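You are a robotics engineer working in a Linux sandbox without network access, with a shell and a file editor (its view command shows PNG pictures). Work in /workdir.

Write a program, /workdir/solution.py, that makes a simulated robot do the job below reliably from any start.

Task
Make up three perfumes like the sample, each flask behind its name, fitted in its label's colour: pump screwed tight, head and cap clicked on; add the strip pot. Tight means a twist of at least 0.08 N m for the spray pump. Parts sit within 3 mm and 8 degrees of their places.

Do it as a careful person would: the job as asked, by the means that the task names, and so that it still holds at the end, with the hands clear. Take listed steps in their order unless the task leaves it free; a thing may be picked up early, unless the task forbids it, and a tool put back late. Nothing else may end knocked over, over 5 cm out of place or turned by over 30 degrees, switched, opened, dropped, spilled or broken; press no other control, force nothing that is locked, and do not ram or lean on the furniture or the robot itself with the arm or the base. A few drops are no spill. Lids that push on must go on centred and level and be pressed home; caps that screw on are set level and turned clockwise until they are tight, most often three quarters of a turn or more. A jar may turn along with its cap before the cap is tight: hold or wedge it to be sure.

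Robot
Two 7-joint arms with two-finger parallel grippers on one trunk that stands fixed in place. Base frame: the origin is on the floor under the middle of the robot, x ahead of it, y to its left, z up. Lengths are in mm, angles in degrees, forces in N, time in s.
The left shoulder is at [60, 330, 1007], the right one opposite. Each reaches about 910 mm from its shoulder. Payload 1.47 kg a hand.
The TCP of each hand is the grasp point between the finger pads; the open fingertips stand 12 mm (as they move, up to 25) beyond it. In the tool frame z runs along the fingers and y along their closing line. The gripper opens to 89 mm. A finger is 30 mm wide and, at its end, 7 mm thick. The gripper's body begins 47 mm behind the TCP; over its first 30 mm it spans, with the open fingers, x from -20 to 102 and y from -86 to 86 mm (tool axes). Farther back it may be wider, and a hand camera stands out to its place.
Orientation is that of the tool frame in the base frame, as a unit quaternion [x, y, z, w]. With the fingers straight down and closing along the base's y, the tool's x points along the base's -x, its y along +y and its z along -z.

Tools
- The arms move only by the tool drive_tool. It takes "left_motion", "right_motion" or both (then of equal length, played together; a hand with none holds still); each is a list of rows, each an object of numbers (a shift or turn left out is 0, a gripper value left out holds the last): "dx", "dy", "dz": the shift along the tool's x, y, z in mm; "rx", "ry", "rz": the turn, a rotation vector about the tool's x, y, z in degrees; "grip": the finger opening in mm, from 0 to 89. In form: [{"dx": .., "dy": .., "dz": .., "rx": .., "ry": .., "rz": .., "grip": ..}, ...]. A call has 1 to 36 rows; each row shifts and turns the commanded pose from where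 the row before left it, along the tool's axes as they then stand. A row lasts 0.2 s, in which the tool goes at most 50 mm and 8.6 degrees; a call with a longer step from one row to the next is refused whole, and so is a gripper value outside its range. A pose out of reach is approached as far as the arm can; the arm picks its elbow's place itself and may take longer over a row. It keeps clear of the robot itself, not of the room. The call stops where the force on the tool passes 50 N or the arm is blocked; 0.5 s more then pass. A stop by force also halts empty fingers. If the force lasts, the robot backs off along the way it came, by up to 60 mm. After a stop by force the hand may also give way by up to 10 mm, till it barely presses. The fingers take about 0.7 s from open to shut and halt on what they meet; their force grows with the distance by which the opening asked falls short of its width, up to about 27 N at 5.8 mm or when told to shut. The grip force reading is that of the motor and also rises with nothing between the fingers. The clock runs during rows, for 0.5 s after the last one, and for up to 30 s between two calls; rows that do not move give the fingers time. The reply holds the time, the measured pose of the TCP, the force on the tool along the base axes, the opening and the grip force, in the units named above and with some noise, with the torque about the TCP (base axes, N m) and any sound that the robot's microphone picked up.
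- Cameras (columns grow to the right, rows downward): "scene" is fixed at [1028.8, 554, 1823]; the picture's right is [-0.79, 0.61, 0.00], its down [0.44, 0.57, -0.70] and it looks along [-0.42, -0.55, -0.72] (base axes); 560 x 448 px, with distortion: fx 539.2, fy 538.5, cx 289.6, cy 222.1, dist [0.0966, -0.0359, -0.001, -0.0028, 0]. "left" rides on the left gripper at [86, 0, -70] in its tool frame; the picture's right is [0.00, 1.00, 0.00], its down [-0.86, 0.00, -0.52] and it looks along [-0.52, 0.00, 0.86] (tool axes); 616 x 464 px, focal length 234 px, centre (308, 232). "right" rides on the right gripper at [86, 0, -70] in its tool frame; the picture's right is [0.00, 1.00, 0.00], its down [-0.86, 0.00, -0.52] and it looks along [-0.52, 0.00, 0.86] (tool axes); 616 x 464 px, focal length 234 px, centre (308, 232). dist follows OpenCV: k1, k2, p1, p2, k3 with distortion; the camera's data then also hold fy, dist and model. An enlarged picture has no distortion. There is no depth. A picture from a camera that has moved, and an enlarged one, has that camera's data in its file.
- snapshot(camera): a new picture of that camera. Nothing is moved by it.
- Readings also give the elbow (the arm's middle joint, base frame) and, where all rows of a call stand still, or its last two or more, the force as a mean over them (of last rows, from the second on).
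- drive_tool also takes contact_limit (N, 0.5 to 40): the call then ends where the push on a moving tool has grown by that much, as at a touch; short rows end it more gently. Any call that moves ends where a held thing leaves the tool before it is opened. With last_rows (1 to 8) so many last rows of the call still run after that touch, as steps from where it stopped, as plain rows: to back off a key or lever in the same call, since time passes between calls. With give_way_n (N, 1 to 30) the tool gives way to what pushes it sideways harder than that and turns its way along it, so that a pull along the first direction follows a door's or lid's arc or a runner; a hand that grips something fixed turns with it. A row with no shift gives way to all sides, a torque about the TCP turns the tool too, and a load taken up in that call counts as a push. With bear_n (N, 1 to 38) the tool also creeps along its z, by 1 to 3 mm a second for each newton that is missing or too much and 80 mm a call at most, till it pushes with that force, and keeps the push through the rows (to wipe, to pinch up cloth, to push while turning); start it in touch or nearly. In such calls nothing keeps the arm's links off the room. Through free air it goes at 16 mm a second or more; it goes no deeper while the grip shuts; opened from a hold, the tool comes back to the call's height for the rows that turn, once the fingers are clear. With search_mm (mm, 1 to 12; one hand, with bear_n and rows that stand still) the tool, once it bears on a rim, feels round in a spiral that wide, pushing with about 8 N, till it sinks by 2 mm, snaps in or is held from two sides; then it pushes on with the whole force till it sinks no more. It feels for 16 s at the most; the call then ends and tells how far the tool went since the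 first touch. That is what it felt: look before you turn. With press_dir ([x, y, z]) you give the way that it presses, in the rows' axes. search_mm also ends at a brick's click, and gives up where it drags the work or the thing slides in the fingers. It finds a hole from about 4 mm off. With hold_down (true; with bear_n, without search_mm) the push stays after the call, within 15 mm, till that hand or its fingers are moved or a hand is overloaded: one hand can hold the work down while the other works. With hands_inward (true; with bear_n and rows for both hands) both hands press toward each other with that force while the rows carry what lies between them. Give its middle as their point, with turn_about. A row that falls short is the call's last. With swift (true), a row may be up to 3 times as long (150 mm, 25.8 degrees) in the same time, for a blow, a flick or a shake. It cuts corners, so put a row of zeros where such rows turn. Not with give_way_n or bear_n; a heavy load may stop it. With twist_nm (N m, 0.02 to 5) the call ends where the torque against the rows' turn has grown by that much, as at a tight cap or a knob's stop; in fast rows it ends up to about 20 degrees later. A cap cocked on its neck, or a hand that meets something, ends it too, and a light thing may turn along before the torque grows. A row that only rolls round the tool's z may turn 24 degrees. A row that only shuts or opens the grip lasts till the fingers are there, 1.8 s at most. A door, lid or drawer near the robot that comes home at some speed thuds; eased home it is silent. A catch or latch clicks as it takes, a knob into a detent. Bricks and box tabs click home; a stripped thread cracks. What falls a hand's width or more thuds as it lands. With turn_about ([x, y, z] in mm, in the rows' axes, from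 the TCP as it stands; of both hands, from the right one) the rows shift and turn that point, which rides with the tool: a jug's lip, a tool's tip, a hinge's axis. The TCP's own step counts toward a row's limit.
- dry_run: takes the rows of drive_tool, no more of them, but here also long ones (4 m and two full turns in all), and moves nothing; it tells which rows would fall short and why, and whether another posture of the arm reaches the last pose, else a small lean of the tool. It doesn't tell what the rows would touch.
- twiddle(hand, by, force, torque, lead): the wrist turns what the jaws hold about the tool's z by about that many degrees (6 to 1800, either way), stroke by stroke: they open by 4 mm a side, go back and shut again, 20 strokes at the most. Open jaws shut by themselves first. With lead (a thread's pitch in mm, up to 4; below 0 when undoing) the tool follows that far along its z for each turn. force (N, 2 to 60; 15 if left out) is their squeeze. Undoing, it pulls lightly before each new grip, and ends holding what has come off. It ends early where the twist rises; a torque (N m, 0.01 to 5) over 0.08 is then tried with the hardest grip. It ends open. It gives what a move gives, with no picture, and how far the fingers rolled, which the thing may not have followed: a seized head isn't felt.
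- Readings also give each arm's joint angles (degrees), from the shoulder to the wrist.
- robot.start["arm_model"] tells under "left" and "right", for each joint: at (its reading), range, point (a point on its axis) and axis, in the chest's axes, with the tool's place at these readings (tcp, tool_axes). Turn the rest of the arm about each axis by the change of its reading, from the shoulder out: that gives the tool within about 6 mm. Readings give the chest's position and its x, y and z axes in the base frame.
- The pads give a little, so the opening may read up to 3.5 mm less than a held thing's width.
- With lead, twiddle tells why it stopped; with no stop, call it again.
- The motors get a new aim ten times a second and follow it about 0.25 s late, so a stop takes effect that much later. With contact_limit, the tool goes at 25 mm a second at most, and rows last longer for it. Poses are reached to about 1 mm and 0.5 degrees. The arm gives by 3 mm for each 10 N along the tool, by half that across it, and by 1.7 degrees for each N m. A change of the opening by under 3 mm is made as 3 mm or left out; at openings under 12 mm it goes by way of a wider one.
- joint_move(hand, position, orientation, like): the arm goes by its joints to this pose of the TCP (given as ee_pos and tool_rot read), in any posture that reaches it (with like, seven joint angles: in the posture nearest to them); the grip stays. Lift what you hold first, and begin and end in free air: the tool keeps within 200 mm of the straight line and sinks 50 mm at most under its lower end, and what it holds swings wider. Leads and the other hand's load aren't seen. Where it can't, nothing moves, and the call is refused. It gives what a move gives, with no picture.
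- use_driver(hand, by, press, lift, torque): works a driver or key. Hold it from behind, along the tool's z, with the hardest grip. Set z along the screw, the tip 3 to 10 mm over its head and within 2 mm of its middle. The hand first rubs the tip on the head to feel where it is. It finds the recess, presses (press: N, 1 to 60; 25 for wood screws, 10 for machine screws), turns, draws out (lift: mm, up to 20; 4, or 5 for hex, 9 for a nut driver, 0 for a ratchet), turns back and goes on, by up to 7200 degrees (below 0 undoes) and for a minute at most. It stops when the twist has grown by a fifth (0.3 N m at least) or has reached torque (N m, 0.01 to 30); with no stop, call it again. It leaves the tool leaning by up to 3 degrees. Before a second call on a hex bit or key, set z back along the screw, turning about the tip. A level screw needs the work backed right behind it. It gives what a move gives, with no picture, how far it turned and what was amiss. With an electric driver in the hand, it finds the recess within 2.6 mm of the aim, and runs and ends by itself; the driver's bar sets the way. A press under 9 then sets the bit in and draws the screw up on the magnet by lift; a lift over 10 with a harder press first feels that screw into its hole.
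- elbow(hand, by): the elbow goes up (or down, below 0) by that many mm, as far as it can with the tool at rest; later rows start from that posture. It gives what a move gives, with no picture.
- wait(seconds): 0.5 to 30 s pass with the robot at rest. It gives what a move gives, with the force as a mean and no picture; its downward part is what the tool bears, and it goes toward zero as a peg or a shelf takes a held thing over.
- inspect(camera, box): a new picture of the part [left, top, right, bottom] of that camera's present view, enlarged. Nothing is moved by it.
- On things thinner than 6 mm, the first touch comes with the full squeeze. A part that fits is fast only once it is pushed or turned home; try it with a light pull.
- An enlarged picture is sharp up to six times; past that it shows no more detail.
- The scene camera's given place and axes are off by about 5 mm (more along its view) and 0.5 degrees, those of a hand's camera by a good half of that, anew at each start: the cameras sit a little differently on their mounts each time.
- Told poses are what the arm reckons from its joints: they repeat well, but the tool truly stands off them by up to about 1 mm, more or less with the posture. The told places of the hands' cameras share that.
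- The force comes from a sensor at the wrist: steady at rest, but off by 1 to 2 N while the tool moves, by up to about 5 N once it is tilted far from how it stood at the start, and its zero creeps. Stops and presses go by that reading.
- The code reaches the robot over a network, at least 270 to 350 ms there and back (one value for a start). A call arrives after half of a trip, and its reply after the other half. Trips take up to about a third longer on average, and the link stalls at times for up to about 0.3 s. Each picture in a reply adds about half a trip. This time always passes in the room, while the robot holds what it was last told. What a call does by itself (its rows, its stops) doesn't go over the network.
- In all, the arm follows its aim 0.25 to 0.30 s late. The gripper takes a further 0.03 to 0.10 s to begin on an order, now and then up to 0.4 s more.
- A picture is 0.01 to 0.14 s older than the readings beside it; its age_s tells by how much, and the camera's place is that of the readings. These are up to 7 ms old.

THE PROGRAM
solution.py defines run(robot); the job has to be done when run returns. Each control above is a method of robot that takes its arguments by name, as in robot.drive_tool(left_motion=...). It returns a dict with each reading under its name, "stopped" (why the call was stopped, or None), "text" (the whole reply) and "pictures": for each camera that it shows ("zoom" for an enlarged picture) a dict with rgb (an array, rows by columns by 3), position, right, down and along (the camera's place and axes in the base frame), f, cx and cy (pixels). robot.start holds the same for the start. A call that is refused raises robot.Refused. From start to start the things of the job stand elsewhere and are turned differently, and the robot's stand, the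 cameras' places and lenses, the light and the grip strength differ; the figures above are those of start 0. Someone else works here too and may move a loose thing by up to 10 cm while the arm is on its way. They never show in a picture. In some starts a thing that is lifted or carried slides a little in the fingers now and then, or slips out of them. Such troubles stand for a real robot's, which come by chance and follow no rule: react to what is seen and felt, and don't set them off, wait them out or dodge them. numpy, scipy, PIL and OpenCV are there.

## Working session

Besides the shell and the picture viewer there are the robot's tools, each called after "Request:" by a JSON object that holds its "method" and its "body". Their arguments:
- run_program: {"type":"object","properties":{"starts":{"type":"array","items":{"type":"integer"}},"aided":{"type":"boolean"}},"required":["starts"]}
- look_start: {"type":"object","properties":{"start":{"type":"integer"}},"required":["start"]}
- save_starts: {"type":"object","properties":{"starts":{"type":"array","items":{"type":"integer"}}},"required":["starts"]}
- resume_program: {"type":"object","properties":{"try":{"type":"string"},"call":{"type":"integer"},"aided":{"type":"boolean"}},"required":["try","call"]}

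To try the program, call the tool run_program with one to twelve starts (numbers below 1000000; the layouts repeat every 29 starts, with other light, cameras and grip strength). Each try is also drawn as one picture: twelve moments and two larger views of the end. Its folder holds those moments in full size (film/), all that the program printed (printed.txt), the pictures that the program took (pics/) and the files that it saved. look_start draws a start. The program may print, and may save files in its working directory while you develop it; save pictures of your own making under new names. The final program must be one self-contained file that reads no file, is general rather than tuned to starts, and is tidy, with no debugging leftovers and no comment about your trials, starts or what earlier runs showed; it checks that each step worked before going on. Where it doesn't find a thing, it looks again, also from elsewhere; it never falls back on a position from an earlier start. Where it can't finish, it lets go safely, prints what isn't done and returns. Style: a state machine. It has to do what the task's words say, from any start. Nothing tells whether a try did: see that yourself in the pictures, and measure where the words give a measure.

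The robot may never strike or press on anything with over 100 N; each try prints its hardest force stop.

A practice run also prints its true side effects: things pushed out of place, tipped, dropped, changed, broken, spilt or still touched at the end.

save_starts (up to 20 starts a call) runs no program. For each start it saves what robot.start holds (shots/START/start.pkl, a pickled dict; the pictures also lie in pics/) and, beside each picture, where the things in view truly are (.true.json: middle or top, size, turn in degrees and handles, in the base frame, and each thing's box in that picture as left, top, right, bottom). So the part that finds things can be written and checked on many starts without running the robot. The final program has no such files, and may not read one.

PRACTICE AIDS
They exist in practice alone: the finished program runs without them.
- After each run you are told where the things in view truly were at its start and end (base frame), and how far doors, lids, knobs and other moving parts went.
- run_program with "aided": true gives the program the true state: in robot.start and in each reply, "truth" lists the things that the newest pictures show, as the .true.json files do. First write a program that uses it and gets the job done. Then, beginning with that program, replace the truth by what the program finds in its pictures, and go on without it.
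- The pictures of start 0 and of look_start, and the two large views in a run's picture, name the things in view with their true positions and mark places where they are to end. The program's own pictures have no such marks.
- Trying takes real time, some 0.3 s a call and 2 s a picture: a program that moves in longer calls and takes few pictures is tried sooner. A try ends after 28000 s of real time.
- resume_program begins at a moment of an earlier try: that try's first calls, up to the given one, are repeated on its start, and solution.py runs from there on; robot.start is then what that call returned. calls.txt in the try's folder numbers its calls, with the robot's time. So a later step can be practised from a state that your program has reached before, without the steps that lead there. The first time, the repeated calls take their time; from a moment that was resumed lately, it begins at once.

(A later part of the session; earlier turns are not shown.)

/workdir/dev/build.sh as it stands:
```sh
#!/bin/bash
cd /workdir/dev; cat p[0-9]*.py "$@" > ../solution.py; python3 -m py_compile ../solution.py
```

Request:
{"method": "run_program", "body": {"starts": [271,272,273,274,275,276,277,278,279,280,281,282]}}

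```text
start 271: the program ran to its end; ended at 1231 s after 679 calls; force stops 0; side effects: none; picture: runs/047_start271/film.png
truly, at the start (base frame, mm): iris flask middle [618.0, 210.0, 799.0], turned -8.0 degrees; cedar flask middle [685.0, 190.0, 799.0], turned -110.0 degrees; rose flask middle [545.0, 190.0, 799.0], turned -82.0 degrees; strip pot middle [609.0, -369.0, 775.0], turned 178.0 degrees; spray pump middle [684.0, -190.0, 805.0], turned -90.0 degrees; spray head middle [538.0, -255.0, 774.0], turned -90.0 degrees; flask cap middle [682.0, 253.0, 782.0], turned -116.0 degrees; spray pump middle [548.0, -190.0, 805.0], turned -90.0 degrees; spray head middle [588.0, -255.0, 774.0], turned -90.0 degrees; flask cap middle [615.0, 268.0, 786.0], turned -90.0 degrees; spray pump middle [616.0, -190.0, 805.0], turned -90.0 degrees; spray head middle [651.0, -241.0, 774.0], turned -72.0 degrees; flask cap middle [545.0, 268.0, 786.0], turned -90.0 degrees; perfume stand middle [593.0, 0.0, 779.0], turned -90.0 degrees; craft board middle [615.0, 0.0, 787.0], turned -90.0 degrees; sample spray middle [702.0, 32.0, 818.0], turned -90.0 degrees
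truly, at the end (base frame, mm): iris flask middle [606.0, 92.0, 807.0], turned 90.0 degrees; cedar flask middle [606.0, 26.0, 807.0], turned 91.0 degrees; rose flask middle [606.0, -41.0, 807.0], turned -90.0 degrees; strip pot middle [605.0, -103.0, 817.0], turned 28.0 degrees; spray pump middle [606.0, 92.0, 819.0], turned -108.0 degrees; spray head middle [606.0, 92.0, 852.0], turned -162.0 degrees; flask cap middle [606.0, 92.0, 847.0], turned 75.0 degrees; spray pump middle [606.0, 26.0, 819.0], turned -84.0 degrees; flask cap middle [606.0, 26.0, 847.0], turned -43.0 degrees; spray pump middle [606.0, -41.0, 819.0], turned -178.0 degrees; flask cap middle [606.0, -41.0, 847.0], turned -16.0 degrees
truly, parts that move: palette lid turns from 0 (shut) to 115 (open) degrees: -0 at the start, -0 to -0 on the way, -0 at the end; right bench drawer slides from 0 (shut) to 280 (open) mm: 0 at the start, 0 to 0 on the way, 0 at the end; face brush head turns from 0 (shut) to 360 (open) degrees: 0 at the start, 0 to 0 on the way, 0 at the end; left bench drawer slides from 0 (shut) to 280 (open) mm: 0 at the start, 0 to 0 on the way, 0 at the end
pick: the strip pot is not where it was seen
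done: three perfumes and the strip pot are on the stand

start 272: the program ran to its end; ended at 1191 s after 658 calls; force stops 0; side effects: none; picture: runs/047_start272/film.png
truly, at the start (base frame, mm): iris flask middle [714.0, 156.0, 799.0], turned 12.0 degrees; cedar flask middle [788.0, 154.0, 799.0], turned -154.0 degrees; rose flask middle [646.0, 140.0, 799.0], turned -82.0 degrees; strip pot middle [655.0, -415.0, 801.0], turned -169.0 degrees; spray pump middle [783.0, -240.0, 805.0], turned -90.0 degrees; spray head middle [637.0, -305.0, 774.0], turned -90.0 degrees; flask cap middle [786.0, 218.0, 786.0], turned -90.0 degrees; spray pump middle [647.0, -240.0, 805.0], turned -90.0 degrees; spray head middle [673.0, -290.0, 774.0], turned 105.0 degrees; flask cap middle [716.0, 218.0, 786.0], turned -90.0 degrees; spray pump middle [715.0, -240.0, 805.0], turned -90.0 degrees; spray head middle [753.0, -295.0, 774.0], turned -66.0 degrees; flask cap middle [646.0, 218.0, 786.0], turned -90.0 degrees; perfume stand middle [692.0, -50.0, 779.0], turned -90.0 degrees
truly, at the end (base frame, mm): iris flask middle [706.0, 41.0, 807.0], turned 90.0 degrees; cedar flask middle [706.0, -25.0, 807.0], turned -90.0 degrees; rose flask middle [706.0, -91.0, 807.0], turned -90.0 degrees; strip pot middle [704.0, -152.0, 817.0], turned -46.0 degrees; spray pump middle [706.0, 41.0, 819.0], turned -8.0 degrees; spray head middle [706.0, 41.0, 852.0], turned 10.0 degrees; flask cap middle [706.0, 41.0, 847.0], turned -165.0 degrees; spray pump middle [706.0, -25.0, 819.0], turned -134.0 degrees; flask cap middle [706.0, -25.0, 847.0], turned -61.0 degrees; spray pump middle [706.0, -91.0, 819.0], turned 44.0 degrees; flask cap middle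 [706.0, -91.0, 847.0], turned -86.0 degrees
truly, parts that move: palette lid turns from 0 (shut) to 115 (open) degrees: -0 at the start, -0 to -0 on the way, -0 at the end; right bench drawer slides from 0 (shut) to 280 (open) mm: 0 at the start, 0 to 0 on the way, 0 at the end; face brush head turns from 0 (shut) to 360 (open) degrees: 0 at the start, 0 to 0 on the way, 0 at the end; left bench drawer slides from 0 (shut) to 280 (open) mm: 0 at the start, 0 to 0 on the way, 0 at the end
carry: the right hand was stopped: stopped in row 4 (right hand): the held thing left the tool; the commanded pose is now the measured one
done: three perfumes and the strip pot are on the stand

start 273: the program ran to its end; ended at 1074 s after 607 calls; force stops 0; side effects: none; picture: runs/047_start273/film.png
truly, at the start (base frame, mm): iris flask middle [666.0, 190.0, 799.0], turned -75.0 degrees; cedar flask middle [736.0, 190.0, 799.0], turned -110.0 degrees; rose flask middle [596.0, 190.0, 799.0], turned -82.0 degrees; strip pot middle [562.0, 0.0, 809.0], turned -37.0 degrees; spray pump middle [733.0, -190.0, 805.0], turned -90.0 degrees; spray head middle [587.0, -240.0, 774.0], turned -159.0 degrees; flask cap middle [754.0, 258.0, 782.0], turned -107.0 degrees; spray pump middle [597.0, -190.0, 805.0], turned -90.0 degrees; spray head middle [637.0, -255.0, 774.0], turned -90.0 degrees; flask cap middle [666.0, 268.0, 786.0], turned -90.0 degrees; spray pump middle [665.0, -190.0, 805.0], turned -90.0 degrees; spray head middle [687.0, -255.0, 774.0], turned -90.0 degrees; flask cap middle [602.0, 252.0, 782.0], turned -179.0 degrees
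truly, at the end (base frame, mm): iris flask middle [655.0, 91.0, 807.0], turned -90.0 degrees; cedar flask middle [655.0, 25.0, 807.0], turned -89.0 degrees; rose flask middle [655.0, -40.0, 807.0], turned -90.0 degrees; strip pot middle [655.0, -103.0, 817.0], turned 25.0 degrees; spray pump middle [655.0, 91.0, 819.0], turned -133.0 degrees; spray head middle [655.0, 91.0, 852.0], turned -44.0 degrees; flask cap middle [655.0, 91.0, 847.0], turned 82.0 degrees; spray pump middle [655.0, 25.0, 819.0], turned -123.0 degrees; flask cap middle [655.0, 25.0, 847.0], turned -91.0 degrees; spray pump middle [655.0, -40.0, 819.0], turned 166.0 degrees; flask cap middle [655.0, -40.0, 847.0], turned -104.0 degrees
truly, parts that move: palette lid turns from 0 (shut) to 115 (open) degrees: -0 at the start, -0 to -0 on the way, -0 at the end; right bench drawer slides from 0 (shut) to 280 (open) mm: 0 at the start, 0 to 0 on the way, 0 at the end; left bench drawer slides from 0 (shut) to 280 (open) mm: 0 at the start, 0 to 0 on the way, 0 at the end
carry: the right hand was stopped: stopped in row 14 (right hand): the held thing left the tool; the commanded pose is now the measured one
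done: three perfumes and the strip pot are on the stand

start 274: the program ran to its end; ended at 1010 s after 532 calls; force stops 0; side effects: none; picture: runs/047_start274/film.png
truly, at the start (base frame, mm): iris flask middle [653.0, 55.0, 799.0], turned 131.0 degrees; cedar flask middle [736.0, 40.0, 799.0], turned -110.0 degrees; rose flask middle [596.0, 40.0, 799.0], turned -82.0 degrees; strip pot middle [763.0, -466.0, 809.0], turned 25.0 degrees; spray pump middle [733.0, -340.0, 805.0], turned -90.0 degrees; spray head middle [572.0, -419.0, 774.0], turned -100.0 degrees; flask cap middle [736.0, 118.0, 786.0], turned -90.0 degrees; spray pump middle [597.0, -340.0, 805.0], turned -90.0 degrees; flask cap middle [648.0, 124.0, 782.0], turned 51.0 degrees; spray pump middle [665.0, -340.0, 805.0], turned -90.0 degrees; spray head middle [687.0, -405.0, 774.0], turned -90.0 degrees; flask cap middle [583.0, 107.0, 782.0], turned 130.0 degrees
truly, at the end (base frame, mm): iris flask middle [656.0, -58.0, 807.0], turned 90.0 degrees; cedar flask middle [655.0, -124.0, 807.0], turned -90.0 degrees; rose flask middle [656.0, -190.0, 807.0], turned -90.0 degrees; strip pot middle [655.0, -252.0, 817.0], turned 145.0 degrees; spray pump middle [656.0, -58.0, 819.0], turned -89.0 degrees; flask cap middle [656.0, -58.0, 847.0], turned -75.0 degrees; spray pump middle [655.0, -124.0, 819.0], turned -4.0 degrees; flask cap middle [655.0, -124.0, 847.0], turned -152.0 degrees; spray pump middle [656.0, -190.0, 819.0], turned -22.0 degrees; flask cap middle [656.0, -190.0, 847.0], turned 169.0 degrees
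truly, parts that move: middle bench drawer slides from 0 (shut) to 280 (open) mm: 0 at the start, 0 to 0 on the way, 0 at the end; palette lid turns from 0 (shut) to 115 (open) degrees: -0 at the start, -0 to -0 on the way, -0 at the end; face brush head turns from 0 (shut) to 360 (open) degrees: 0 at the start, 0 to 0 on the way, 0 at the end; right bench drawer slides from 0 (shut) to 280 (open) mm: 0 at the start, 0 to 0 on the way, 0 at the end; left bench drawer slides from 0 (shut) to 280 (open) mm: 0 at the start, 0 to 0 on the way, 0 at the end
done: three perfumes and the strip pot are on the stand

start 275: the program ran to its end; ended at 1034 s after 572 calls; force stops 0; side effects: none; picture: runs/047_start275/film.png
truly, at the start (base frame, mm): iris flask middle [616.0, 240.0, 799.0], turned -75.0 degrees; cedar flask middle [686.0, 240.0, 799.0], turned -110.0 degrees; rose flask middle [546.0, 240.0, 799.0], turned -82.0 degrees; strip pot middle [569.0, -333.0, 801.0], turned -100.0 degrees; spray pump middle [683.0, -140.0, 805.0], turned -90.0 degrees; spray head middle [537.0, -205.0, 774.0], turned -90.0 degrees; flask cap middle [692.0, 332.0, 782.0], turned 156.0 degrees; spray pump middle [547.0, -140.0, 805.0], turned -90.0 degrees; spray head middle [590.0, -222.0, 774.0], turned 52.0 degrees; flask cap middle [616.0, 318.0, 786.0], turned -90.0 degrees; spray pump middle [615.0, -140.0, 805.0], turned -90.0 degrees; spray head middle [637.0, -205.0, 774.0], turned -90.0 degrees; flask cap middle [546.0, 318.0, 786.0], turned -90.0 degrees; perfume stand middle [593.0, 50.0, 779.0], turned -90.0 degrees; craft board middle [615.0, 50.0, 787.0], turned -90.0 degrees; sample spray middle [703.0, 82.0, 818.0], turned -90.0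 degrees
truly, at the end (base frame, mm): iris flask middle [605.0, 142.0, 807.0], turned -90.0 degrees; cedar flask middle [605.0, 76.0, 807.0], turned -90.0 degrees; rose flask middle [605.0, 10.0, 807.0], turned -90.0 degrees; strip pot middle [604.0, -51.0, 817.0], turned -54.0 degrees; spray pump middle [605.0, 142.0, 819.0], turned -132.0 degrees; spray head middle [605.0, 142.0, 852.0], turned -110.0 degrees; flask cap middle [605.0, 142.0, 847.0], turned 86.0 degrees; spray pump middle [605.0, 76.0, 819.0], turned -114.0 degrees; spray head middle [605.0, 76.0, 852.0], turned -23.0 degrees; flask cap middle [605.0, 76.0, 847.0], turned -44.0 degrees; spray pump middle [605.0, 10.0, 819.0], turned 167.0 degrees; flask cap middle [605.0, 10.0, 847.0], turned -46.0 degrees
truly, parts that move: palette lid turns from 0 (shut) to 115 (open) degrees: -0 at the start, -0 to -0 on the way, -0 at the end; right bench drawer slides from 0 (shut) to 280 (open) mm: 0 at the start, 0 to 0 on the way, 0 at the end; left bench drawer slides from 0 (shut) to 280 (open) mm: 0 at the start, 0 to 0 on the way, 0 at the end
carry: the right hand was stopped: stopped in row 8 (right hand): the held thing left the tool; the commanded pose is now the measured one
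done: three perfumes and the strip pot are on the stand

start 276: the program ran to its end; ended at 936 s after 508 calls; force stops 0; side effects: none; picture: runs/047_start276/film.png
truly, at the start (base frame, mm): iris flask middle [607.0, 130.0, 799.0], turned 7.0 degrees; cedar flask middle [674.0, 126.0, 799.0], turned 118.0 degrees; rose flask middle [546.0, 140.0, 799.0], turned -82.0 degrees; strip pot middle [510.0, -334.0, 809.0], turned 0.0 degrees; spray pump middle [683.0, -240.0, 805.0], turned -90.0 degrees; spray head middle [523.0, -291.0, 774.0], turned 131.0 degrees; flask cap middle [686.0, 218.0, 786.0], turned -90.0 degrees; spray pump middle [547.0, -240.0, 805.0], turned -90.0 degrees; spray head middle [587.0, -305.0, 774.0], turned -90.0 degrees; flask cap middle [611.0, 201.0, 782.0], turned 97.0 degrees; spray pump middle [615.0, -240.0, 805.0], turned -90.0 degrees; spray head middle [637.0, -305.0, 774.0], turned -90.0 degrees; flask cap middle [530.0, 220.0, 782.0], turned -165.0 degrees; perfume stand middle [592.0, -50.0, 779.0], turned -90.0 degrees; craft board middle [615.0, -50.0, 787.0], turned -90.0 degrees; sample spray middle [702.0, -18.0, 818.0], turned -90.0 degrees
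truly, at the end (base frame, mm): iris flask middle [604.0, 42.0, 807.0], turned 90.0 degrees; cedar flask middle [604.0, -24.0, 807.0], turned 90.0 degrees; rose flask middle [605.0, -91.0, 807.0], turned -90.0 degrees; strip pot middle [604.0, -153.0, 817.0], turned 60.0 degrees; spray pump middle [604.0, 42.0, 819.0], turned -19.0 degrees; spray head middle [604.0, 42.0, 852.0], turned 163.0 degrees; flask cap middle [604.0, 42.0, 847.0], turned -107.0 degrees; spray pump middle [604.0, -24.0, 819.0], turned -157.0 degrees; flask cap middle [604.0, -24.0, 847.0], turned 49.0 degrees; spray pump middle [605.0, -91.0, 819.0], turned -29.0 degrees; flask cap middle [605.0, -91.0, 847.0], turned 133.0 degrees
truly, parts that move: palette lid turns from 0 (shut) to 115 (open) degrees: -0 at the start, -0 to -0 on the way, -0 at the end; right bench drawer slides from 0 (shut) to 280 (open) mm: 0 at the start, 0 to 0 on the way, 0 at the end; left bench drawer slides from 0 (shut) to 280 (open) mm: 0 at the start, 0 to 0 on the way, 0 at the end
done: three perfumes and the strip pot are on the stand

start 277: the program ran to its end; ended at 958 s after 527 calls; force stops 0; side effects: none; picture: runs/047_start277/film.png
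truly, at the start (base frame, mm): iris flask middle [671.0, 80.0, 799.0], turned 133.0 degrees; cedar flask middle [736.0, 90.0, 799.0], turned -110.0 degrees; rose flask middle [596.0, 90.0, 799.0], turned -82.0 degrees; strip pot middle [730.0, -237.0, 809.0], turned 144.0 degrees; spray pump middle [733.0, -290.0, 805.0], turned -90.0 degrees; spray head middle [587.0, -355.0, 774.0], turned -90.0 degrees; flask cap middle [736.0, 168.0, 786.0], turned -90.0 degrees; spray pump middle [597.0, -290.0, 805.0], turned -90.0 degrees; spray head middle [637.0, -355.0, 774.0], turned -90.0 degrees; flask cap middle [652.0, 170.0, 782.0], turned 11.0 degrees; spray pump middle [665.0, -290.0, 805.0], turned -90.0 degrees; spray head middle [687.0, -355.0, 774.0], turned -90.0 degrees; flask cap middle [596.0, 187.0, 782.0], turned -2.0 degrees; perfume stand middle [642.0, -100.0, 779.0], turned -90.0 degrees
truly, at the end (base frame, mm): iris flask middle [655.0, -8.0, 807.0], turned 89.0 degrees; cedar flask middle [654.0, -75.0, 807.0], turned -90.0 degrees; rose flask middle [654.0, -141.0, 807.0], turned -90.0 degrees; strip pot middle [654.0, -202.0, 817.0], turned -126.0 degrees; spray pump middle [655.0, -8.0, 819.0], turned 32.0 degrees; spray head middle [655.0, -8.0, 854.0], turned -146.0 degrees; flask cap middle [655.0, -8.0, 847.0], turned 178.0 degrees; spray pump middle [654.0, -75.0, 819.0], turned -109.0 degrees; flask cap middle [654.0, -75.0, 847.0], turned 102.0 degrees; spray pump middle [654.0, -141.0, 819.0], turned -24.0 degrees; flask cap middle [654.0, -141.0, 847.0], turned -154.0 degrees
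truly, parts that move: palette lid turns from 0 (shut) to 115 (open) degrees: -0 at the start, -0 to -0 on the way, -0 at the end; right bench drawer slides from 0 (shut) to 280 (open) mm: 0 at the start, 0 to 0 on the way, 0 at the end; left bench drawer slides from 0 (shut) to 280 (open) mm: 0 at the start, 0 to 0 on the way, 0 at the end
done: three perfumes and the strip pot are on the stand

start 278: the program ran to its end; ended at 1048 s after 562 calls; force stops 0; side effects: none; picture: runs/047_start278/film.png
truly, at the start (base frame, mm): iris flask middle [665.0, 140.0, 799.0], turned -75.0 degrees; cedar flask middle [735.0, 140.0, 799.0], turned -110.0 degrees; rose flask middle [595.0, 140.0, 799.0], turned -82.0 degrees; strip pot middle [701.0, -425.0, 775.0], turned 2.0 degrees; spray pump middle [734.0, -240.0, 805.0], turned -90.0 degrees; spray head middle [574.0, -316.0, 774.0], turned 7.0 degrees; flask cap middle [721.0, 209.0, 782.0], turned 134.0 degrees; spray pump middle [598.0, -240.0, 805.0], turned -90.0 degrees; spray head middle [638.0, -305.0, 774.0], turned -90.0 degrees; flask cap middle [665.0, 218.0, 786.0], turned -90.0 degrees; spray pump middle [666.0, -240.0, 805.0], turned -90.0 degrees; spray head middle [688.0, -305.0, 774.0], turned -90.0 degrees; flask cap middle [595.0, 218.0, 786.0], turned -90.0 degrees
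truly, at the end (base frame, mm): iris flask middle [655.0, 42.0, 807.0], turned -90.0 degrees; cedar flask middle [656.0, -25.0, 807.0], turned -90.0 degrees; rose flask middle [655.0, -90.0, 807.0], turned -90.0 degrees; strip pot middle [655.0, -151.0, 817.0], turned 104.0 degrees; spray pump middle [655.0, 42.0, 819.0], turned -109.0 degrees; spray head middle [655.0, 42.0, 852.0], turned -8.0 degrees; flask cap middle [655.0, 42.0, 847.0], turned 72.0 degrees; spray pump middle [656.0, -25.0, 819.0], turned -14.0 degrees; flask cap middle [656.0, -25.0, 847.0], turned -109.0 degrees; spray pump middle [655.0, -90.0, 819.0], turned -55.0 degrees; flask cap middle [655.0, -90.0, 847.0], turned -90.0 degrees
truly, parts that move: palette lid turns from 0 (shut) to 115 (open) degrees: -0 at the start, -0 to -0 on the way, -0 at the end; right bench drawer slides from 0 (shut) to 280 (open) mm: 0 at the start, 0 to 0 on the way, 0 at the end; left bench drawer slides from 0 (shut) to 280 (open) mm: 0 at the start, 0 to 0 on the way, 0 at the end
done: three perfumes and the strip pot are on the stand

start 279: the program ran to its end; ended at 989 s after 554 calls; force stops 0; side effects: none; picture: runs/047_start279/film.png
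truly, at the start (base frame, mm): iris flask middle [616.0, 90.0, 799.0], turned -75.0 degrees; cedar flask middle [691.0, 79.0, 799.0], turned 12.0 degrees; rose flask middle [553.0, 75.0, 799.0], turned -78.0 degrees; strip pot middle [720.0, -404.0, 809.0], turned -164.0 degrees; spray pump middle [683.0, -290.0, 805.0], turned -90.0 degrees; spray head middle [537.0, -355.0, 774.0], turned -90.0 degrees; flask cap middle [686.0, 168.0, 786.0], turned -90.0 degrees; spray pump middle [547.0, -290.0, 805.0], turned -90.0 degrees; spray head middle [587.0, -355.0, 774.0], turned -90.0 degrees; flask cap middle [616.0, 168.0, 786.0], turned -90.0 degrees; spray pump middle [615.0, -290.0, 805.0], turned -90.0 degrees; spray head middle [637.0, -355.0, 774.0], turned -90.0 degrees; flask cap middle [546.0, 168.0, 786.0], turned -90.0 degrees; perfume stand middle [592.0, -100.0, 779.0], turned -90.0 degrees; sample spray middle [702.0, -68.0, 818.0], turned -90.0 degrees; craft board middle [615.0, -100.0, 787.0], turned -90.0 degrees
truly, at the end (base frame, mm): iris flask middle [605.0, -9.0, 807.0], turned -90.0 degrees; cedar flask middle [605.0, -75.0, 807.0], turned -90.0 degrees; rose flask middle [605.0, -140.0, 807.0], turned -90.0 degrees; strip pot middle [604.0, -203.0, 817.0], turned -113.0 degrees; spray pump middle [605.0, -9.0, 819.0], turned -162.0 degrees; flask cap middle [605.0, -9.0, 847.0], turned -121.0 degrees; spray pump middle [605.0, -75.0, 819.0], turned -108.0 degrees; flask cap middle [605.0, -75.0, 847.0], turned -78.0 degrees; spray pump middle [605.0, -140.0, 819.0], turned -142.0 degrees; flask cap middle [605.0, -140.0, 847.0], turned -102.0 degrees
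truly, parts that move: palette lid turns from 0 (shut) to 115 (open) degrees: -0 at the start, -0 to -0 on the way, -0 at the end; right bench drawer slides from 0 (shut) to 280 (open) mm: 0 at the start, 0 to 0 on the way, 0 at the end; left bench drawer slides from 0 (shut) to 280 (open) mm: 0 at the start, 0 to 0 on the way, 0 at the end; face brush head turns from 0 (shut) to 360 (open) degrees: 0 at the start, 0 to 0 on the way, 0 at the end
pick: the black head is not where it was seen
done: three perfumes and the strip pot are on the stand

start 280: the program ran to its end; ended at 1058 s after 564 calls; force stops 0; side effects: none; picture: runs/047_start280/film.png
truly, at the start (base frame, mm): iris flask middle [666.0, 140.0, 799.0], turned -75.0 degrees; cedar flask middle [736.0, 140.0, 799.0], turned -110.0 degrees; rose flask middle [587.0, 132.0, 799.0], turned -58.0 degrees; strip pot middle [850.0, -247.0, 775.0], turned -94.0 degrees; spray pump middle [733.0, -240.0, 805.0], turned -90.0 degrees; spray head middle [590.0, -290.0, 774.0], turned -82.0 degrees; flask cap middle [736.0, 218.0, 786.0], turned -90.0 degrees; spray pump middle [597.0, -240.0, 805.0], turned -90.0 degrees; spray head middle [637.0, -305.0, 774.0], turned -90.0 degrees; flask cap middle [666.0, 218.0, 786.0], turned -90.0 degrees; spray pump middle [665.0, -240.0, 805.0], turned -90.0 degrees; spray head middle [684.0, -295.0, 774.0], turned -117.0 degrees; flask cap middle [583.0, 228.0, 782.0], turned -164.0 degrees
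truly, at the end (base frame, mm): iris flask middle [656.0, 42.0, 807.0], turned -90.0 degrees; cedar flask middle [656.0, -24.0, 807.0], turned -90.0 degrees; rose flask middle [656.0, -90.0, 807.0], turned -90.0 degrees; strip pot middle [654.0, -152.0, 817.0], turned -90.0 degrees; spray pump middle [656.0, 42.0, 819.0], turned -87.0 degrees; spray head middle [656.0, 42.0, 852.0], turned 32.0 degrees; flask cap middle [656.0, 42.0, 847.0], turned 149.0 degrees; spray pump middle [656.0, -24.0, 819.0], turned -135.0 degrees; flask cap middle [656.0, -24.0, 847.0], turned -102.0 degrees; spray pump middle [656.0, -90.0, 819.0], turned 179.0 degrees; flask cap middle [656.0, -90.0, 847.0], turned -165.0 degrees
truly, parts that move: palette lid turns from 0 (shut) to 115 (open) degrees: -0 at the start, -0 to -0 on the way, -0 at the end; right bench drawer slides from 0 (shut) to 280 (open) mm: 0 at the start, 0 to 0 on the way, 0 at the end; left bench drawer slides from 0 (shut) to 280 (open) mm: 0 at the start, 0 to 0 on the way, 0 at the end; face brush head turns from 0 (shut) to 360 (open) degrees: 0 at the start, 0 to 0 on the way, 0 at the end; face brush button slides from 0 (shut) to 2 (open) mm: -0 at the start, -0 to -0 on the way, -0 at the end
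done: three perfumes and the strip pot are on the stand

start 281: the program ran to its end; ended at 1207 s after 642 calls; force stops 0; side effects: none; picture: runs/047_start281/film.png
truly, at the start (base frame, mm): iris flask middle [616.0, 240.0, 799.0], turned -75.0 degrees; cedar flask middle [686.0, 240.0, 799.0], turned -110.0 degrees; rose flask middle [546.0, 240.0, 799.0], turned -82.0 degrees; strip pot middle [685.0, -364.0, 801.0], turned 176.0 degrees; spray pump middle [683.0, -140.0, 805.0], turned -90.0 degrees; spray head middle [553.0, -203.0, 774.0], turned -28.0 degrees; flask cap middle [686.0, 318.0, 786.0], turned -90.0 degrees; spray pump middle [547.0, -140.0, 805.0], turned -90.0 degrees; spray head middle [587.0, -205.0, 774.0], turned -90.0 degrees; flask cap middle [605.0, 323.0, 782.0], turned -157.0 degrees; spray pump middle [604.0, -169.0, 779.0], turned 135.0 degrees; spray head middle [637.0, -205.0, 774.0], turned -90.0 degrees; flask cap middle [541.0, 334.0, 782.0], turned -75.0 degrees; perfume stand middle [593.0, 50.0, 779.0], turned -90.0 degrees; craft board middle [615.0, 50.0, 787.0], turned -90.0 degrees; nail polish cap middle [760.0, 461.0, 799.0], turned -88.0 degrees
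truly, at the end (base frame, mm): iris flask middle [605.0, 142.0, 807.0], turned -90.0 degrees; cedar flask middle [605.0, 76.0, 807.0], turned -89.0 degrees; rose flask middle [605.0, 10.0, 807.0], turned -89.0 degrees; strip pot middle [605.0, -52.0, 817.0], turned -21.0 degrees; spray pump middle [605.0, 142.0, 819.0], turned -80.0 degrees; flask cap middle [605.0, 142.0, 847.0], turned -106.0 degrees; spray pump middle [605.0, 76.0, 819.0], turned -130.0 degrees; flask cap middle [605.0, 76.0, 847.0], turned -17.0 degrees; flask cap middle [605.0, 10.0, 847.0], turned -126.0 degrees
truly, parts that move: palette lid turns from 0 (shut) to 115 (open) degrees: -0 at the start, -0 to -0 on the way, -0 at the end; right bench drawer slides from 0 (shut) to 280 (open) mm: 0 at the start, 0 to 0 on the way, 0 at the end; left bench drawer slides from 0 (shut) to 280 (open) mm: 0 at the start, 0 to 0 on the way, 0 at the end
screw: row 1 steps farther than a row can; nothing moved
look: the black cap is not where it was seen
done: three perfumes and the strip pot are on the stand

start 282: the program ran to its end; ended at 1058 s after 564 calls; force stops 0; side effects: none; picture: runs/047_start282/film.png
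truly, at the start (base frame, mm): iris flask middle [619.0, 173.0, 799.0], turned 97.0 degrees; cedar flask middle [686.0, 190.0, 799.0], turned -110.0 degrees; rose flask middle [565.0, 172.0, 799.0], turned -23.0 degrees; strip pot middle [802.0, -151.0, 775.0], turned 88.0 degrees; spray pump middle [683.0, -190.0, 805.0], turned -90.0 degrees; spray head middle [537.0, -255.0, 774.0], turned -90.0 degrees; flask cap middle [686.0, 268.0, 786.0], turned -90.0 degrees; spray pump middle [547.0, -190.0, 805.0], turned -90.0 degrees; spray head middle [587.0, -255.0, 774.0], turned -90.0 degrees; flask cap middle [620.0, 278.0, 782.0], turned -130.0 degrees; spray pump middle [615.0, -190.0, 805.0], turned -90.0 degrees; spray head middle [620.0, -241.0, 774.0], turned -116.0 degrees; flask cap middle [554.0, 284.0, 782.0], turned -156.0 degrees; perfume stand middle [592.0, 0.0, 779.0], turned -90.0 degrees; craft board middle [615.0, 0.0, 787.0], turned -90.0 degrees; sample spray middle [703.0, 32.0, 818.0], turned -90.0 degrees
truly, at the end (base frame, mm): iris flask middle [605.0, 91.0, 807.0], turned 90.0 degrees; cedar flask middle [605.0, 26.0, 807.0], turned 90.0 degrees; rose flask middle [605.0, -41.0, 807.0], turned -90.0 degrees; strip pot middle [604.0, -102.0, 817.0], turned 110.0 degrees; spray pump middle [605.0, 91.0, 819.0], turned -16.0 degrees; spray head middle [605.0, 91.0, 852.0], turned -36.0 degrees; flask cap middle [605.0, 91.0, 847.0], turned -179.0 degrees; spray pump middle [605.0, 26.0, 819.0], turned -121.0 degrees; flask cap middle [605.0, 26.0, 847.0], turned 71.0 degrees; spray pump middle [605.0, -41.0, 819.0], turned 168.0 degrees; flask cap middle [605.0, -41.0, 847.0], turned 161.0 degrees
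truly, parts that move: palette lid turns from 0 (shut) to 115 (open) degrees: -0 at the start, -0 to -0 on the way, -0 at the end; right bench drawer slides from 0 (shut) to 280 (open) mm: 0 at the start, 0 to 0 on the way, 0 at the end; left bench drawer slides from 0 (shut) to 280 (open) mm: 0 at the start, 0 to 0 on the way, 0 at the end; face brush head turns from 0 (shut) to 360 (open) degrees: 0 at the start, 0 to 0 on the way, 0 at the end
done: three perfumes and the strip pot are on the stand
```

```bash
cd /workdir/runs; ls 047_start277; head -5 047_start277/calls.txt | cut -c1-300; grep -n -i "snap\|click" 047_start277/calls.txt | cut -c1-250 | head -20; wc -l 047_start277/calls.txt; grep -n -i "refus\|farther" 047_start281/calls.txt | cut -c1-300
```

```text
calls.txt
film
film.png
pics
printed.txt
solution.py
1 0.2 s dry_run
2 5.7 s drive_tool
3 6.0 s dry_run
4 11.4 s drive_tool
5 11.7 s inspect
527 047_start277/calls.txt
```

```bash
cd /workdir/runs; awk '{printf "%s:%s ", $1, substr($4,1,3)}' 047_start277/calls.txt | cut -c2200-4200; echo; ls 047_start277/pics | grep png | tr '\n' ' '; echo; cat ../dev/peek.py ../dev/peek2.py ../dev/fin.py; awk '{printf "%s:%s ", $1, substr($4,1,3)}' 047_start281/calls.txt | cut -c700-3000
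```

```text
:dri 290:dri 291:dri 292:dri 293:dri 294:dri 295:dri 296:dri 297:dri 298:dri 299:dri 300:dri 301:dri 302:dri 303:dri 304:dri 305:dri 306:dri 307:dri 308:dri 309:dri 310:dri 311:dri 312:dri 313:dri 314:dry 315:dri 316:ins 317:dry 318:dry 319:dri 320:ins 321:dri 322:ins 323:dri 324:dry 325:dri 326:dri 327:dri 328:dri 329:dri 330:dri 331:dri 332:dri 333:dri 334:dry 335:dri 336:ins 337:dry 338:dry 339:dri 340:ins 341:dri 342:ins 343:dri 344:dry 345:dri 346:dri 347:dri 348:dri 349:dri 350:dri 351:dri 352:dri 353:dri 354:dri 355:dri 356:dri 357:dry 358:dri 359:ins 360:dry 361:dry 362:dri 363:ins 364:dri 365:ins 366:dri 367:dry 368:dri 369:dri 370:dri 371:dri 372:dri 373:dri 374:dri 375:dri 376:dri 377:dri 378:dri 379:dri 380:dry 381:dri 382:dry 383:dri 384:ins 385:dry 386:dri 387:ins 388:dry 389:dri 390:ins 391:dry 392:dry 393:dri 394:ins 395:dri 396:ins 397:dri 398:dry 399:dri 400:dri 401:dri 402:dri 403:dri 404:dri 405:dri 406:dri 407:dri 408:dri 409:dri 410:dri 411:dri 412:dri 413:dri 414:dri 415:ins 416:dry 417:dri 418:ins 419:dry 420:dri 421:ins 422:dry 423:dri 424:dri 425:ins 426:dry 427:dry 428:dri 429:ins 430:dri 431:ins 432:dri 433:dry 434:dri 435:dri 436:dri 437:dri 438:dri 439:dry 440:dri 441:ins 442:dry 443:dry 444:dri 445:ins 446:dri 447:ins 448:dri 449:dry 450:dri 451:dri 452:dri 453:dri 454:dri 455:dri 456:dri 457:dri 458:dri 459:dri 460:dri 461:dri 462:ins 463:dry 464:dri 465:ins 466:dry 467:dri 468:ins 469:dry 470:dri 471:ins 472:dry 473:dri 474:ins 475:dry 476:dry 477:dri 478:ins 479:dri 480:ins 481:dri 482:dry 483:dri 484:dri 485:dri 486:dri 487:dri 488:dri 489:dri 490:dri 491:dri 492:dri 493:dri 494:ins 495:dry 496:dri 497:dry 498:dri 499:ins 500:dry 501:dry 502:dri 503:ins 504:dri 505:ins 506:dri 507:dry 508:dri 509:dri 510:dri 511:dri 512:dry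 513:dri 514:dri 515:dri 516:dri 517:ins 518:dry 519:dri 520:ins 521:ins 522:ins 523:ins 524:dri 525:dry 526:dri 527:dri 

000_left.png 000_right.png 000_scene.png 007_zoom.png 011_zoom.png 014_zoom.png 018_zoom.png 021_zoom.png 026_zoom.png 029_zoom.png 033_zoom.png 036_zoom.png 040_zoom.png 046_zoom.png 050_zoom.png 055_zoom.png 058_zoom.png 064_zoom.png 067_zoom.png 071_zoom.png 078_zoom.png 082_zoom.png 089_zoom.png 096_zoom.png 098_zoom.png 126_zoom.png 132_zoom.png 136_zoom.png 138_zoom.png 148_zoom.png 151_zoom.png 155_zoom.png 157_zoom.png 167_zoom.png 172_zoom.png 177_zoom.png 179_zoom.png 236_zoom.png 240_zoom.png 242_zoom.png 298_zoom.png 302_zoom.png 304_zoom.png 362_zoom.png 366_zoom.png 368_zoom.png 383_zoom.png 387_zoom.png 389_zoom.png 407_zoom.png 411_zoom.png 413_zoom.png 433_zoom.png 436_zoom.png 439_zoom.png 443_zoom.png 445_zoom.png 465_zoom.png 468_zoom.png 471_zoom.png 475_zoom.png 479_zoom.png 481_zoom.png 492_zoom.png 496_zoom.png 498_zoom.png 514_zoom.png 517_zoom.png 520_zoom.png 523_zoom.png 526_zoom.png 530_zoom.png 532_zoom.png 547_zoom.png 552_zoom.png 556_zoom.png 558_zoom.png 571_zoom.png 574_zoom.png 575_zoom.png 576_zoom.png 577_zoom.png 

def inject(job):
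    def choose():
        for step in sorted(job.steps,key=lambda s:-(s.part.pose.p[1] if s.part.pose else 0)):
            part=job.part=step.part; job.step=step; STATE[0]='look '+part.name
            if part.pose is None: print('MISSING',part.name); continue
            if part.kind!='pump' and part.paint!='black' and part.standing and part.kind!='pot' and part.kind!='flask': continue
            if job.face(part.pose.p,Z,part):
                v=job.close_up(part,part.pose); score,pose=job.site.settle(part,[v],part.pose)
                note('look',part,score,pose.p-part.pose.p,pose)
                if score<0.75: print(part.name,round(score,2),part.standing)
        return State.END
    job.choose=choose

def run(robot):
    import pickle
    if 'arm_model' not in robot.start:
        robot.start['arm_model']={n:dict(axis=[[0,0,1]]*7,tool_axes=[[1,0,0],[0,1,0],[0,0,-1 if n=='left' else 1]]) for n in('left','right')}
        print('no model')
    job=Job(robot); out=[]
    print([a.roll_sign for a in job.arms])
    job.use(job.arms[1]); arm=job.arms[0]
    job.arm.go(raised(job.arm.aim,1000))
    for x, y in ((580, 100), (580, -50), (580, 250), (700, 100), (460, 100)):
        if job.travel(arm, viewpoint(vec(x, y, STAND_Z), 330, 0, 31), OPEN):
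            r=robot.inspect(camera='left',box=[0,0,616,464])
            out.append(dict(pic=r['pictures']['zoom'],p=arm.pose.p,R=arm.pose.R,opening=arm.opening,truth=r.get('truth')))
    pickle.dump(out,open('peek.pkl','wb')); print(len(out))
from off import *
ims=[]
for d in sorted(glob.glob('/workdir/runs/%s_start*'%sys.argv[1])):
    P=sorted(glob.glob(d+'/pics/*zoom*.png'))[-4:]
    for p in P: ims.append(cv2.putText(np.clip(cv2.imread(p)[...,::-1]*1.25,0,255).astype(np.uint8),d.split('start')[-1],(8,50),0,1.6,(255,255,0),3))
sheet(ims,8,0.32)
 102:dri 103:dri 104:ins 105:dry 106:dri 107:ins 108:dry 109:dry 110:dri 111:ins 112:dri 113:ins 114:dri 115:dry 116:dri 117:dri 118:dri 119:dri 120:dri 121:ins 122:dry 123:dri 124:dry 125:dri 126:dri 127:ins 128:dry 129:dry 130:dri 131:ins 132:dri 133:ins 134:dri 135:dry 136:dri 137:dri 138:dri 139:dri 140:dri 141:dry 142:dri 143:dry 144:dry 145:dri 146:dri 147:dri 148:dri 149:dri 150:dri 151:dri 152:dri 153:dri 154:dri 155:dri 156:dri 157:dri 158:dri 159:dri 160:dri 161:dri 162:dri 163:dri 164:dri 165:dri 166:dri 167:dri 168:dri 169:dri 170:dri 171:dri 172:dri 173:dri 174:dri 175:dri 176:dri 177:dri 178:dri 179:dri 180:dri 181:dri 182:dri 183:dry 184:dri 185:dry 186:dri 187:ins 188:dry 189:dry 190:dri 191:ins 192:dri 193:ins 194:dri 195:dry 196:dri 197:dri 198:dri 199:dri 200:dri 201:dry 202:dri 203:dry 204:dry 205:dri 206:dri 207:dri 208:dri 209:dri 210:dri 211:dri 212:dri 213:dri 214:dri 215:dri 216:dri 217:dri 218:dry 219:dri 220:ins 221:dry 222:dri 223:ins 224:dry 225:dri 226:ins 227:dry 228:dri 229:ins 230:dry 231:dri 232:dry 233:dri 234:ins 235:dry 236:dri 237:ins 238:dry 239:dri 240:ins 241:dry 242:dri 243:ins 244:dry 245:dri 246:ins 247:dry 248:dry 249:dri 250:ins 251:dri 252:ins 253:dri 254:dry 255:dri 256:dri 257:dri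 258:dri 259:dri 260:dry 261:dri 262:dry 263:dri 264:ins 265:dry 266:dry 267:dri 268:ins 269:dri 270:ins 271:dri 272:dry 273:dri 274:dri 275:dri 276:dri 277:dri 278:dri 279:dri 280:dri 281:dry 282:dry 283:dri 284:dri 285:dri 286:dri 287:dri 288:dri 289:dri 290:dri 291:dri 292:dri 293:dri 294:dri 295:dri 296:dri 297:dri 298:dri 299:dri 300:dri 301:dri 302:dri 303:dri 304:dri 305:dri 306:dri 307:dri 308:dri 309:dri 310:dri 311:dri 312:dri 313:dri 314:dri 315:dri 316:dri 317:dri 318:dri 319:dri 320:dri 321:dry 322:dri 323:ins 324:dry 325:dry 326:dri 327:dri 328:dri 329:dri 330:dri 331:dri 332:dri 333:dri 334:dri 335:dri 336:dri 337:dri 338:dri 339:dri 340:dri 341:dri 342:dri 343:dri 344:dri 345:dri 346:dri 347:dri 348:dri 349:dri 350:dri 351:dri 352:dri 353:dri 354:dri 355:dri 356:dry 357:dri 358:dry 359:dri 360:ins 361:dry 362:dri 363:dry 364:dry 365:dri 366:ins 367:dri 368:ins 369:dri 370:dry 371:dri 372:dri 373:dri 374:dri 375:dri 376:dri 377:dri 378:dri 379:dri 380:dry 381:dri 382:dry 383:dri 384:dri 385:ins 386:dry 387:dry 388:dri 389:
```

```bash
cd /workdir/dev; ./build.sh dbg.py
```

```text
(no output)
```

Request:
{"method": "run_program", "body": {"starts": [277,281], "aided": true}}

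```text
start 277: the program ran to its end; ended at 1003 s after 558 calls; force stops 0; side effects: none; picture: runs/048_start277/film.png
truly, at the start (base frame, mm): iris flask middle [671.0, 80.0, 799.0], turned 133.0 degrees; cedar flask middle [736.0, 90.0, 799.0], turned -110.0 degrees; rose flask middle [596.0, 90.0, 799.0], turned -82.0 degrees; strip pot middle [730.0, -237.0, 809.0], turned 144.0 degrees; spray pump middle [733.0, -290.0, 805.0], turned -90.0 degrees; spray head middle [587.0, -355.0, 774.0], turned -90.0 degrees; flask cap middle [736.0, 168.0, 786.0], turned -90.0 degrees; spray pump middle [597.0, -290.0, 805.0], turned -90.0 degrees; spray head middle [637.0, -355.0, 774.0], turned -90.0 degrees; flask cap middle [652.0, 170.0, 782.0], turned 11.0 degrees; spray pump middle [665.0, -290.0, 805.0], turned -90.0 degrees; spray head middle [687.0, -355.0, 774.0], turned -90.0 degrees; flask cap middle [596.0, 187.0, 782.0], turned -2.0 degrees; perfume stand middle [642.0, -100.0, 779.0], turned -90.0 degrees
truly, at the end (base frame, mm): iris flask middle [654.0, -8.0, 807.0], turned 90.0 degrees; cedar flask middle [655.0, -73.0, 807.0], turned -90.0 degrees; rose flask middle [655.0, -140.0, 807.0], turned -90.0 degrees; strip pot middle [654.0, -203.0, 817.0], turned -126.0 degrees; spray pump middle [654.0, -8.0, 819.0], turned -22.0 degrees; spray head middle [654.0, -8.0, 852.0], turned -152.0 degrees; flask cap middle [654.0, -8.0, 847.0], turned 179.0 degrees; spray pump middle [655.0, -73.0, 819.0], turned -97.0 degrees; flask cap middle [655.0, -73.0, 847.0], turned 134.0 degrees; spray pump middle [655.0, -140.0, 819.0], turned -174.0 degrees; flask cap middle [655.0, -140.0, 847.0], turned -153.0 degrees
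truly, parts that move: palette lid turns from 0 (shut) to 115 (open) degrees: -0 at the start, -0 to -0 on the way, -0 at the end; right bench drawer slides from 0 (shut) to 280 (open) mm: 0 at the start, 0 to 0 on the way, 0 at the end; left bench drawer slides from 0 (shut) to 280 (open) mm: 0 at the start, 0 to 0 on the way, 0 at the end
[460] pick: the black cap is not where it was seen
done: three perfumes and the strip pot are on the stand
calls 558 t 1002.4 cpu 84

start 281: the program ran to its end; ended at 1190 s after 630 calls; force stops 0; side effects: none; picture: runs/048_start281/film.png
truly, at the start (base frame, mm): iris flask middle [616.0, 240.0, 799.0], turned -75.0 degrees; cedar flask middle [686.0, 240.0, 799.0], turned -110.0 degrees; rose flask middle [546.0, 240.0, 799.0], turned -82.0 degrees; strip pot middle [685.0, -364.0, 801.0], turned 176.0 degrees; spray pump middle [683.0, -140.0, 805.0], turned -90.0 degrees; spray head middle [553.0, -203.0, 774.0], turned -28.0 degrees; flask cap middle [686.0, 318.0, 786.0], turned -90.0 degrees; spray pump middle [547.0, -140.0, 805.0], turned -90.0 degrees; spray head middle [587.0, -205.0, 774.0], turned -90.0 degrees; flask cap middle [605.0, 323.0, 782.0], turned -157.0 degrees; spray pump middle [604.0, -169.0, 779.0], turned 135.0 degrees; spray head middle [637.0, -205.0, 774.0], turned -90.0 degrees; flask cap middle [541.0, 334.0, 782.0], turned -75.0 degrees; perfume stand middle [593.0, 50.0, 779.0], turned -90.0 degrees; craft board middle [615.0, 50.0, 787.0], turned -90.0 degrees; nail polish cap middle [760.0, 461.0, 799.0], turned -88.0 degrees
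truly, at the end (base frame, mm): iris flask middle [605.0, 142.0, 807.0], turned -91.0 degrees; cedar flask middle [606.0, 75.0, 807.0], turned -90.0 degrees; rose flask middle [605.0, 9.0, 807.0], turned -90.0 degrees; strip pot middle [605.0, -53.0, 817.0], turned -51.0 degrees; spray pump middle [605.0, 142.0, 819.0], turned -135.0 degrees; flask cap middle [605.0, 142.0, 847.0], turned 169.0 degrees; spray pump middle [606.0, 75.0, 819.0], turned -174.0 degrees; flask cap middle [606.0, 75.0, 847.0], turned 79.0 degrees; flask cap middle [605.0, 9.0, 847.0], turned -139.0 degrees
truly, parts that move: palette lid turns from 0 (shut) to 115 (open) degrees: -0 at the start, -0 to -0 on the way, -0 at the end; right bench drawer slides from 0 (shut) to 280 (open) mm: 0 at the start, 0 to 0 on the way, 0 at the end; face brush head turns from 0 (shut) to 360 (open) degrees: 0 at the start, 0 to 0 on the way, 0 at the end; left bench drawer slides from 0 (shut) to 280 (open) mm: 0 at the start, 0 to 0 on the way, 0 at the end
[343] pick: the gold head is not where it was seen
done: three perfumes and the strip pot are on the stand
calls 630 t 1189.7 cpu 76
```

```bash
cd /workdir/dev; cat > peek3.py <<'E'
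def run(robot):
    print(' | '.join(l for l in robot.start['text'].split('\n') if not l.startswith(('chest',)) and 'joint' not in l and 'elbow' not in l)[:900])
    seen={}
    for cam in ('scene','right','left'):
        r=robot.snapshot(camera=cam)
        for t in r.get('truth') or []:
            if any(k in str(t.get('name')) for k in ('spray head','spray pump','flask cap')):
                seen[str({k:v for k,v in t.items() if k not in('box','boxes','size')})]=1
    for s in seen: print(s[:200])
E
cp peek3.py ../solution.py
```

```text
(no output)
```

Request:
{"method": "resume_program", "body": {"try": "047_start277", "call": 379, "aided": true}}

```text
start 277: the program ran to its end; ended at 721 s after 3 calls; force stops 0; side effects: none; picture: runs/049_start277/film.png
truly, at the start (base frame, mm): iris flask middle [671.0, 80.0, 799.0], turned 133.0 degrees; cedar flask middle [736.0, 90.0, 799.0], turned -110.0 degrees; rose flask middle [596.0, 90.0, 799.0], turned -82.0 degrees; strip pot middle [730.0, -237.0, 809.0], turned 144.0 degrees; spray pump middle [733.0, -290.0, 805.0], turned -90.0 degrees; spray head middle [587.0, -355.0, 774.0], turned -90.0 degrees; flask cap middle [736.0, 168.0, 786.0], turned -90.0 degrees; spray pump middle [597.0, -290.0, 805.0], turned -90.0 degrees; spray head middle [637.0, -355.0, 774.0], turned -90.0 degrees; flask cap middle [652.0, 170.0, 782.0], turned 11.0 degrees; spray pump middle [665.0, -290.0, 805.0], turned -90.0 degrees; spray head middle [687.0, -355.0, 774.0], turned -90.0 degrees; flask cap middle [596.0, 187.0, 782.0], turned -2.0 degrees; perfume stand middle [642.0, -100.0, 779.0], turned -90.0 degrees
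truly, at the end (base frame, mm): iris flask middle [655.0, -8.0, 807.0], turned 89.0 degrees; cedar flask middle [655.0, -74.0, 807.0], turned -89.0 degrees; rose flask middle [655.0, -140.0, 807.0], turned -90.0 degrees; strip pot middle [730.0, -237.0, 809.0], turned 144.0 degrees; spray pump middle [655.0, -8.0, 819.0], turned 32.0 degrees; spray head middle [655.0, -8.0, 854.0], turned -146.0 degrees; flask cap middle [736.0, 168.0, 786.0], turned -90.0 degrees; spray pump middle [655.0, -74.0, 819.0], turned -108.0 degrees; spray head middle [655.0, -74.0, 852.0], turned -12.0 degrees; flask cap middle [653.0, 167.0, 783.0], turned -83.0 degrees; spray pump middle [655.0, -140.0, 819.0], turned -24.0 degrees; spray head middle [655.0, -140.0, 852.0], turned -11.0 degrees; flask cap middle [596.0, 184.0, 783.0], turned -91.0 degrees; perfume stand middle [643.0, -100.0, 779.0], turned -90.0 degrees; craft board middle [665.0, -100.0, 787.0], turned -90.0 degrees; sample spray middle [753.0, -68.0, 818.0], turned -90.0 degrees
truly, parts that move: palette lid turns from 0 (shut) to 115 (open) degrees: -0 at the start, -0 to -0 on the way, -0 at the end; right bench drawer slides from 0 (shut) to 280 (open) mm: 0 at the start, 0 to 0 on the way, 0 at the end
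time_s: 719.1 | left_ee_pos: [340.4, 470.9, 1079.8] | left_tool_rot: [1.0, -0.003, 0.002, 0.0] | left_contact_force: [0.0, -0.9, 0.0] | left_moment: [0.15, 0.0, -0.01] | left_opening: 45.9 | left_grip_force: 0.1 | right_ee_pos: [655.6, -140.2, 897.4] | right_tool_rot: [1.0, 0.0, 0.003, -0.002] | right_contact_force: [0.0, -0.6, -0.8] | right_moment: [0.1, -0.01, 0.01] | right_opening: 21.6 | right_grip_force: 0.0
{'name': 'spray pump', 'centre': [655.0, -8.0, 819.0], 'yaw': 32.0, 'tilt': 0, 'foot_top_z': [785.0, 852.0]}
{'name': 'spray head', 'centre': [655.0, -8.0, 854.0], 'yaw': -146.0, 'tilt': 1, 'foot_top_z': [848.0, 860.0]}
{'name': 'flask cap', 'centre': [736.0, 168.0, 786.0], 'yaw': -90.0, 'tilt': 0, 'foot_top_z': [768.0, 804.0]}
{'name': 'spray pump', 'centre': [655.0, -74.0, 819.0], 'yaw': -108.0, 'tilt': 0, 'foot_top_z': [785.0, 852.0]}
{'name': 'spray head', 'centre': [655.0, -74.0, 852.0], 'yaw': -12.0, 'tilt': 0, 'foot_top_z': [846.0, 858.0]}
{'name': 'flask cap', 'centre': [653.0, 167.0, 783.0], 'yaw': -83.0, 'tilt': 90, 'foot_top_z': [765.0, 800.0]}
{'name': 'spray pump', 'centre': [655.0, -140.0, 819.0], 'yaw': -24.0, 'tilt': 0, 'foot_top_z': [785.0, 852.0]}
{'name': 'spray head', 'centre': [655.0, -140.0, 852.0], 'yaw': -11.0, 'tilt': 0, 'foot_top_z': [846.0, 858.0]}
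{'name': 'flask cap', 'centre': [596.0, 184.0, 783.0], 'yaw': -91.0, 'tilt': 90, 'foot_top_z': [765.0, 800.0]}
```

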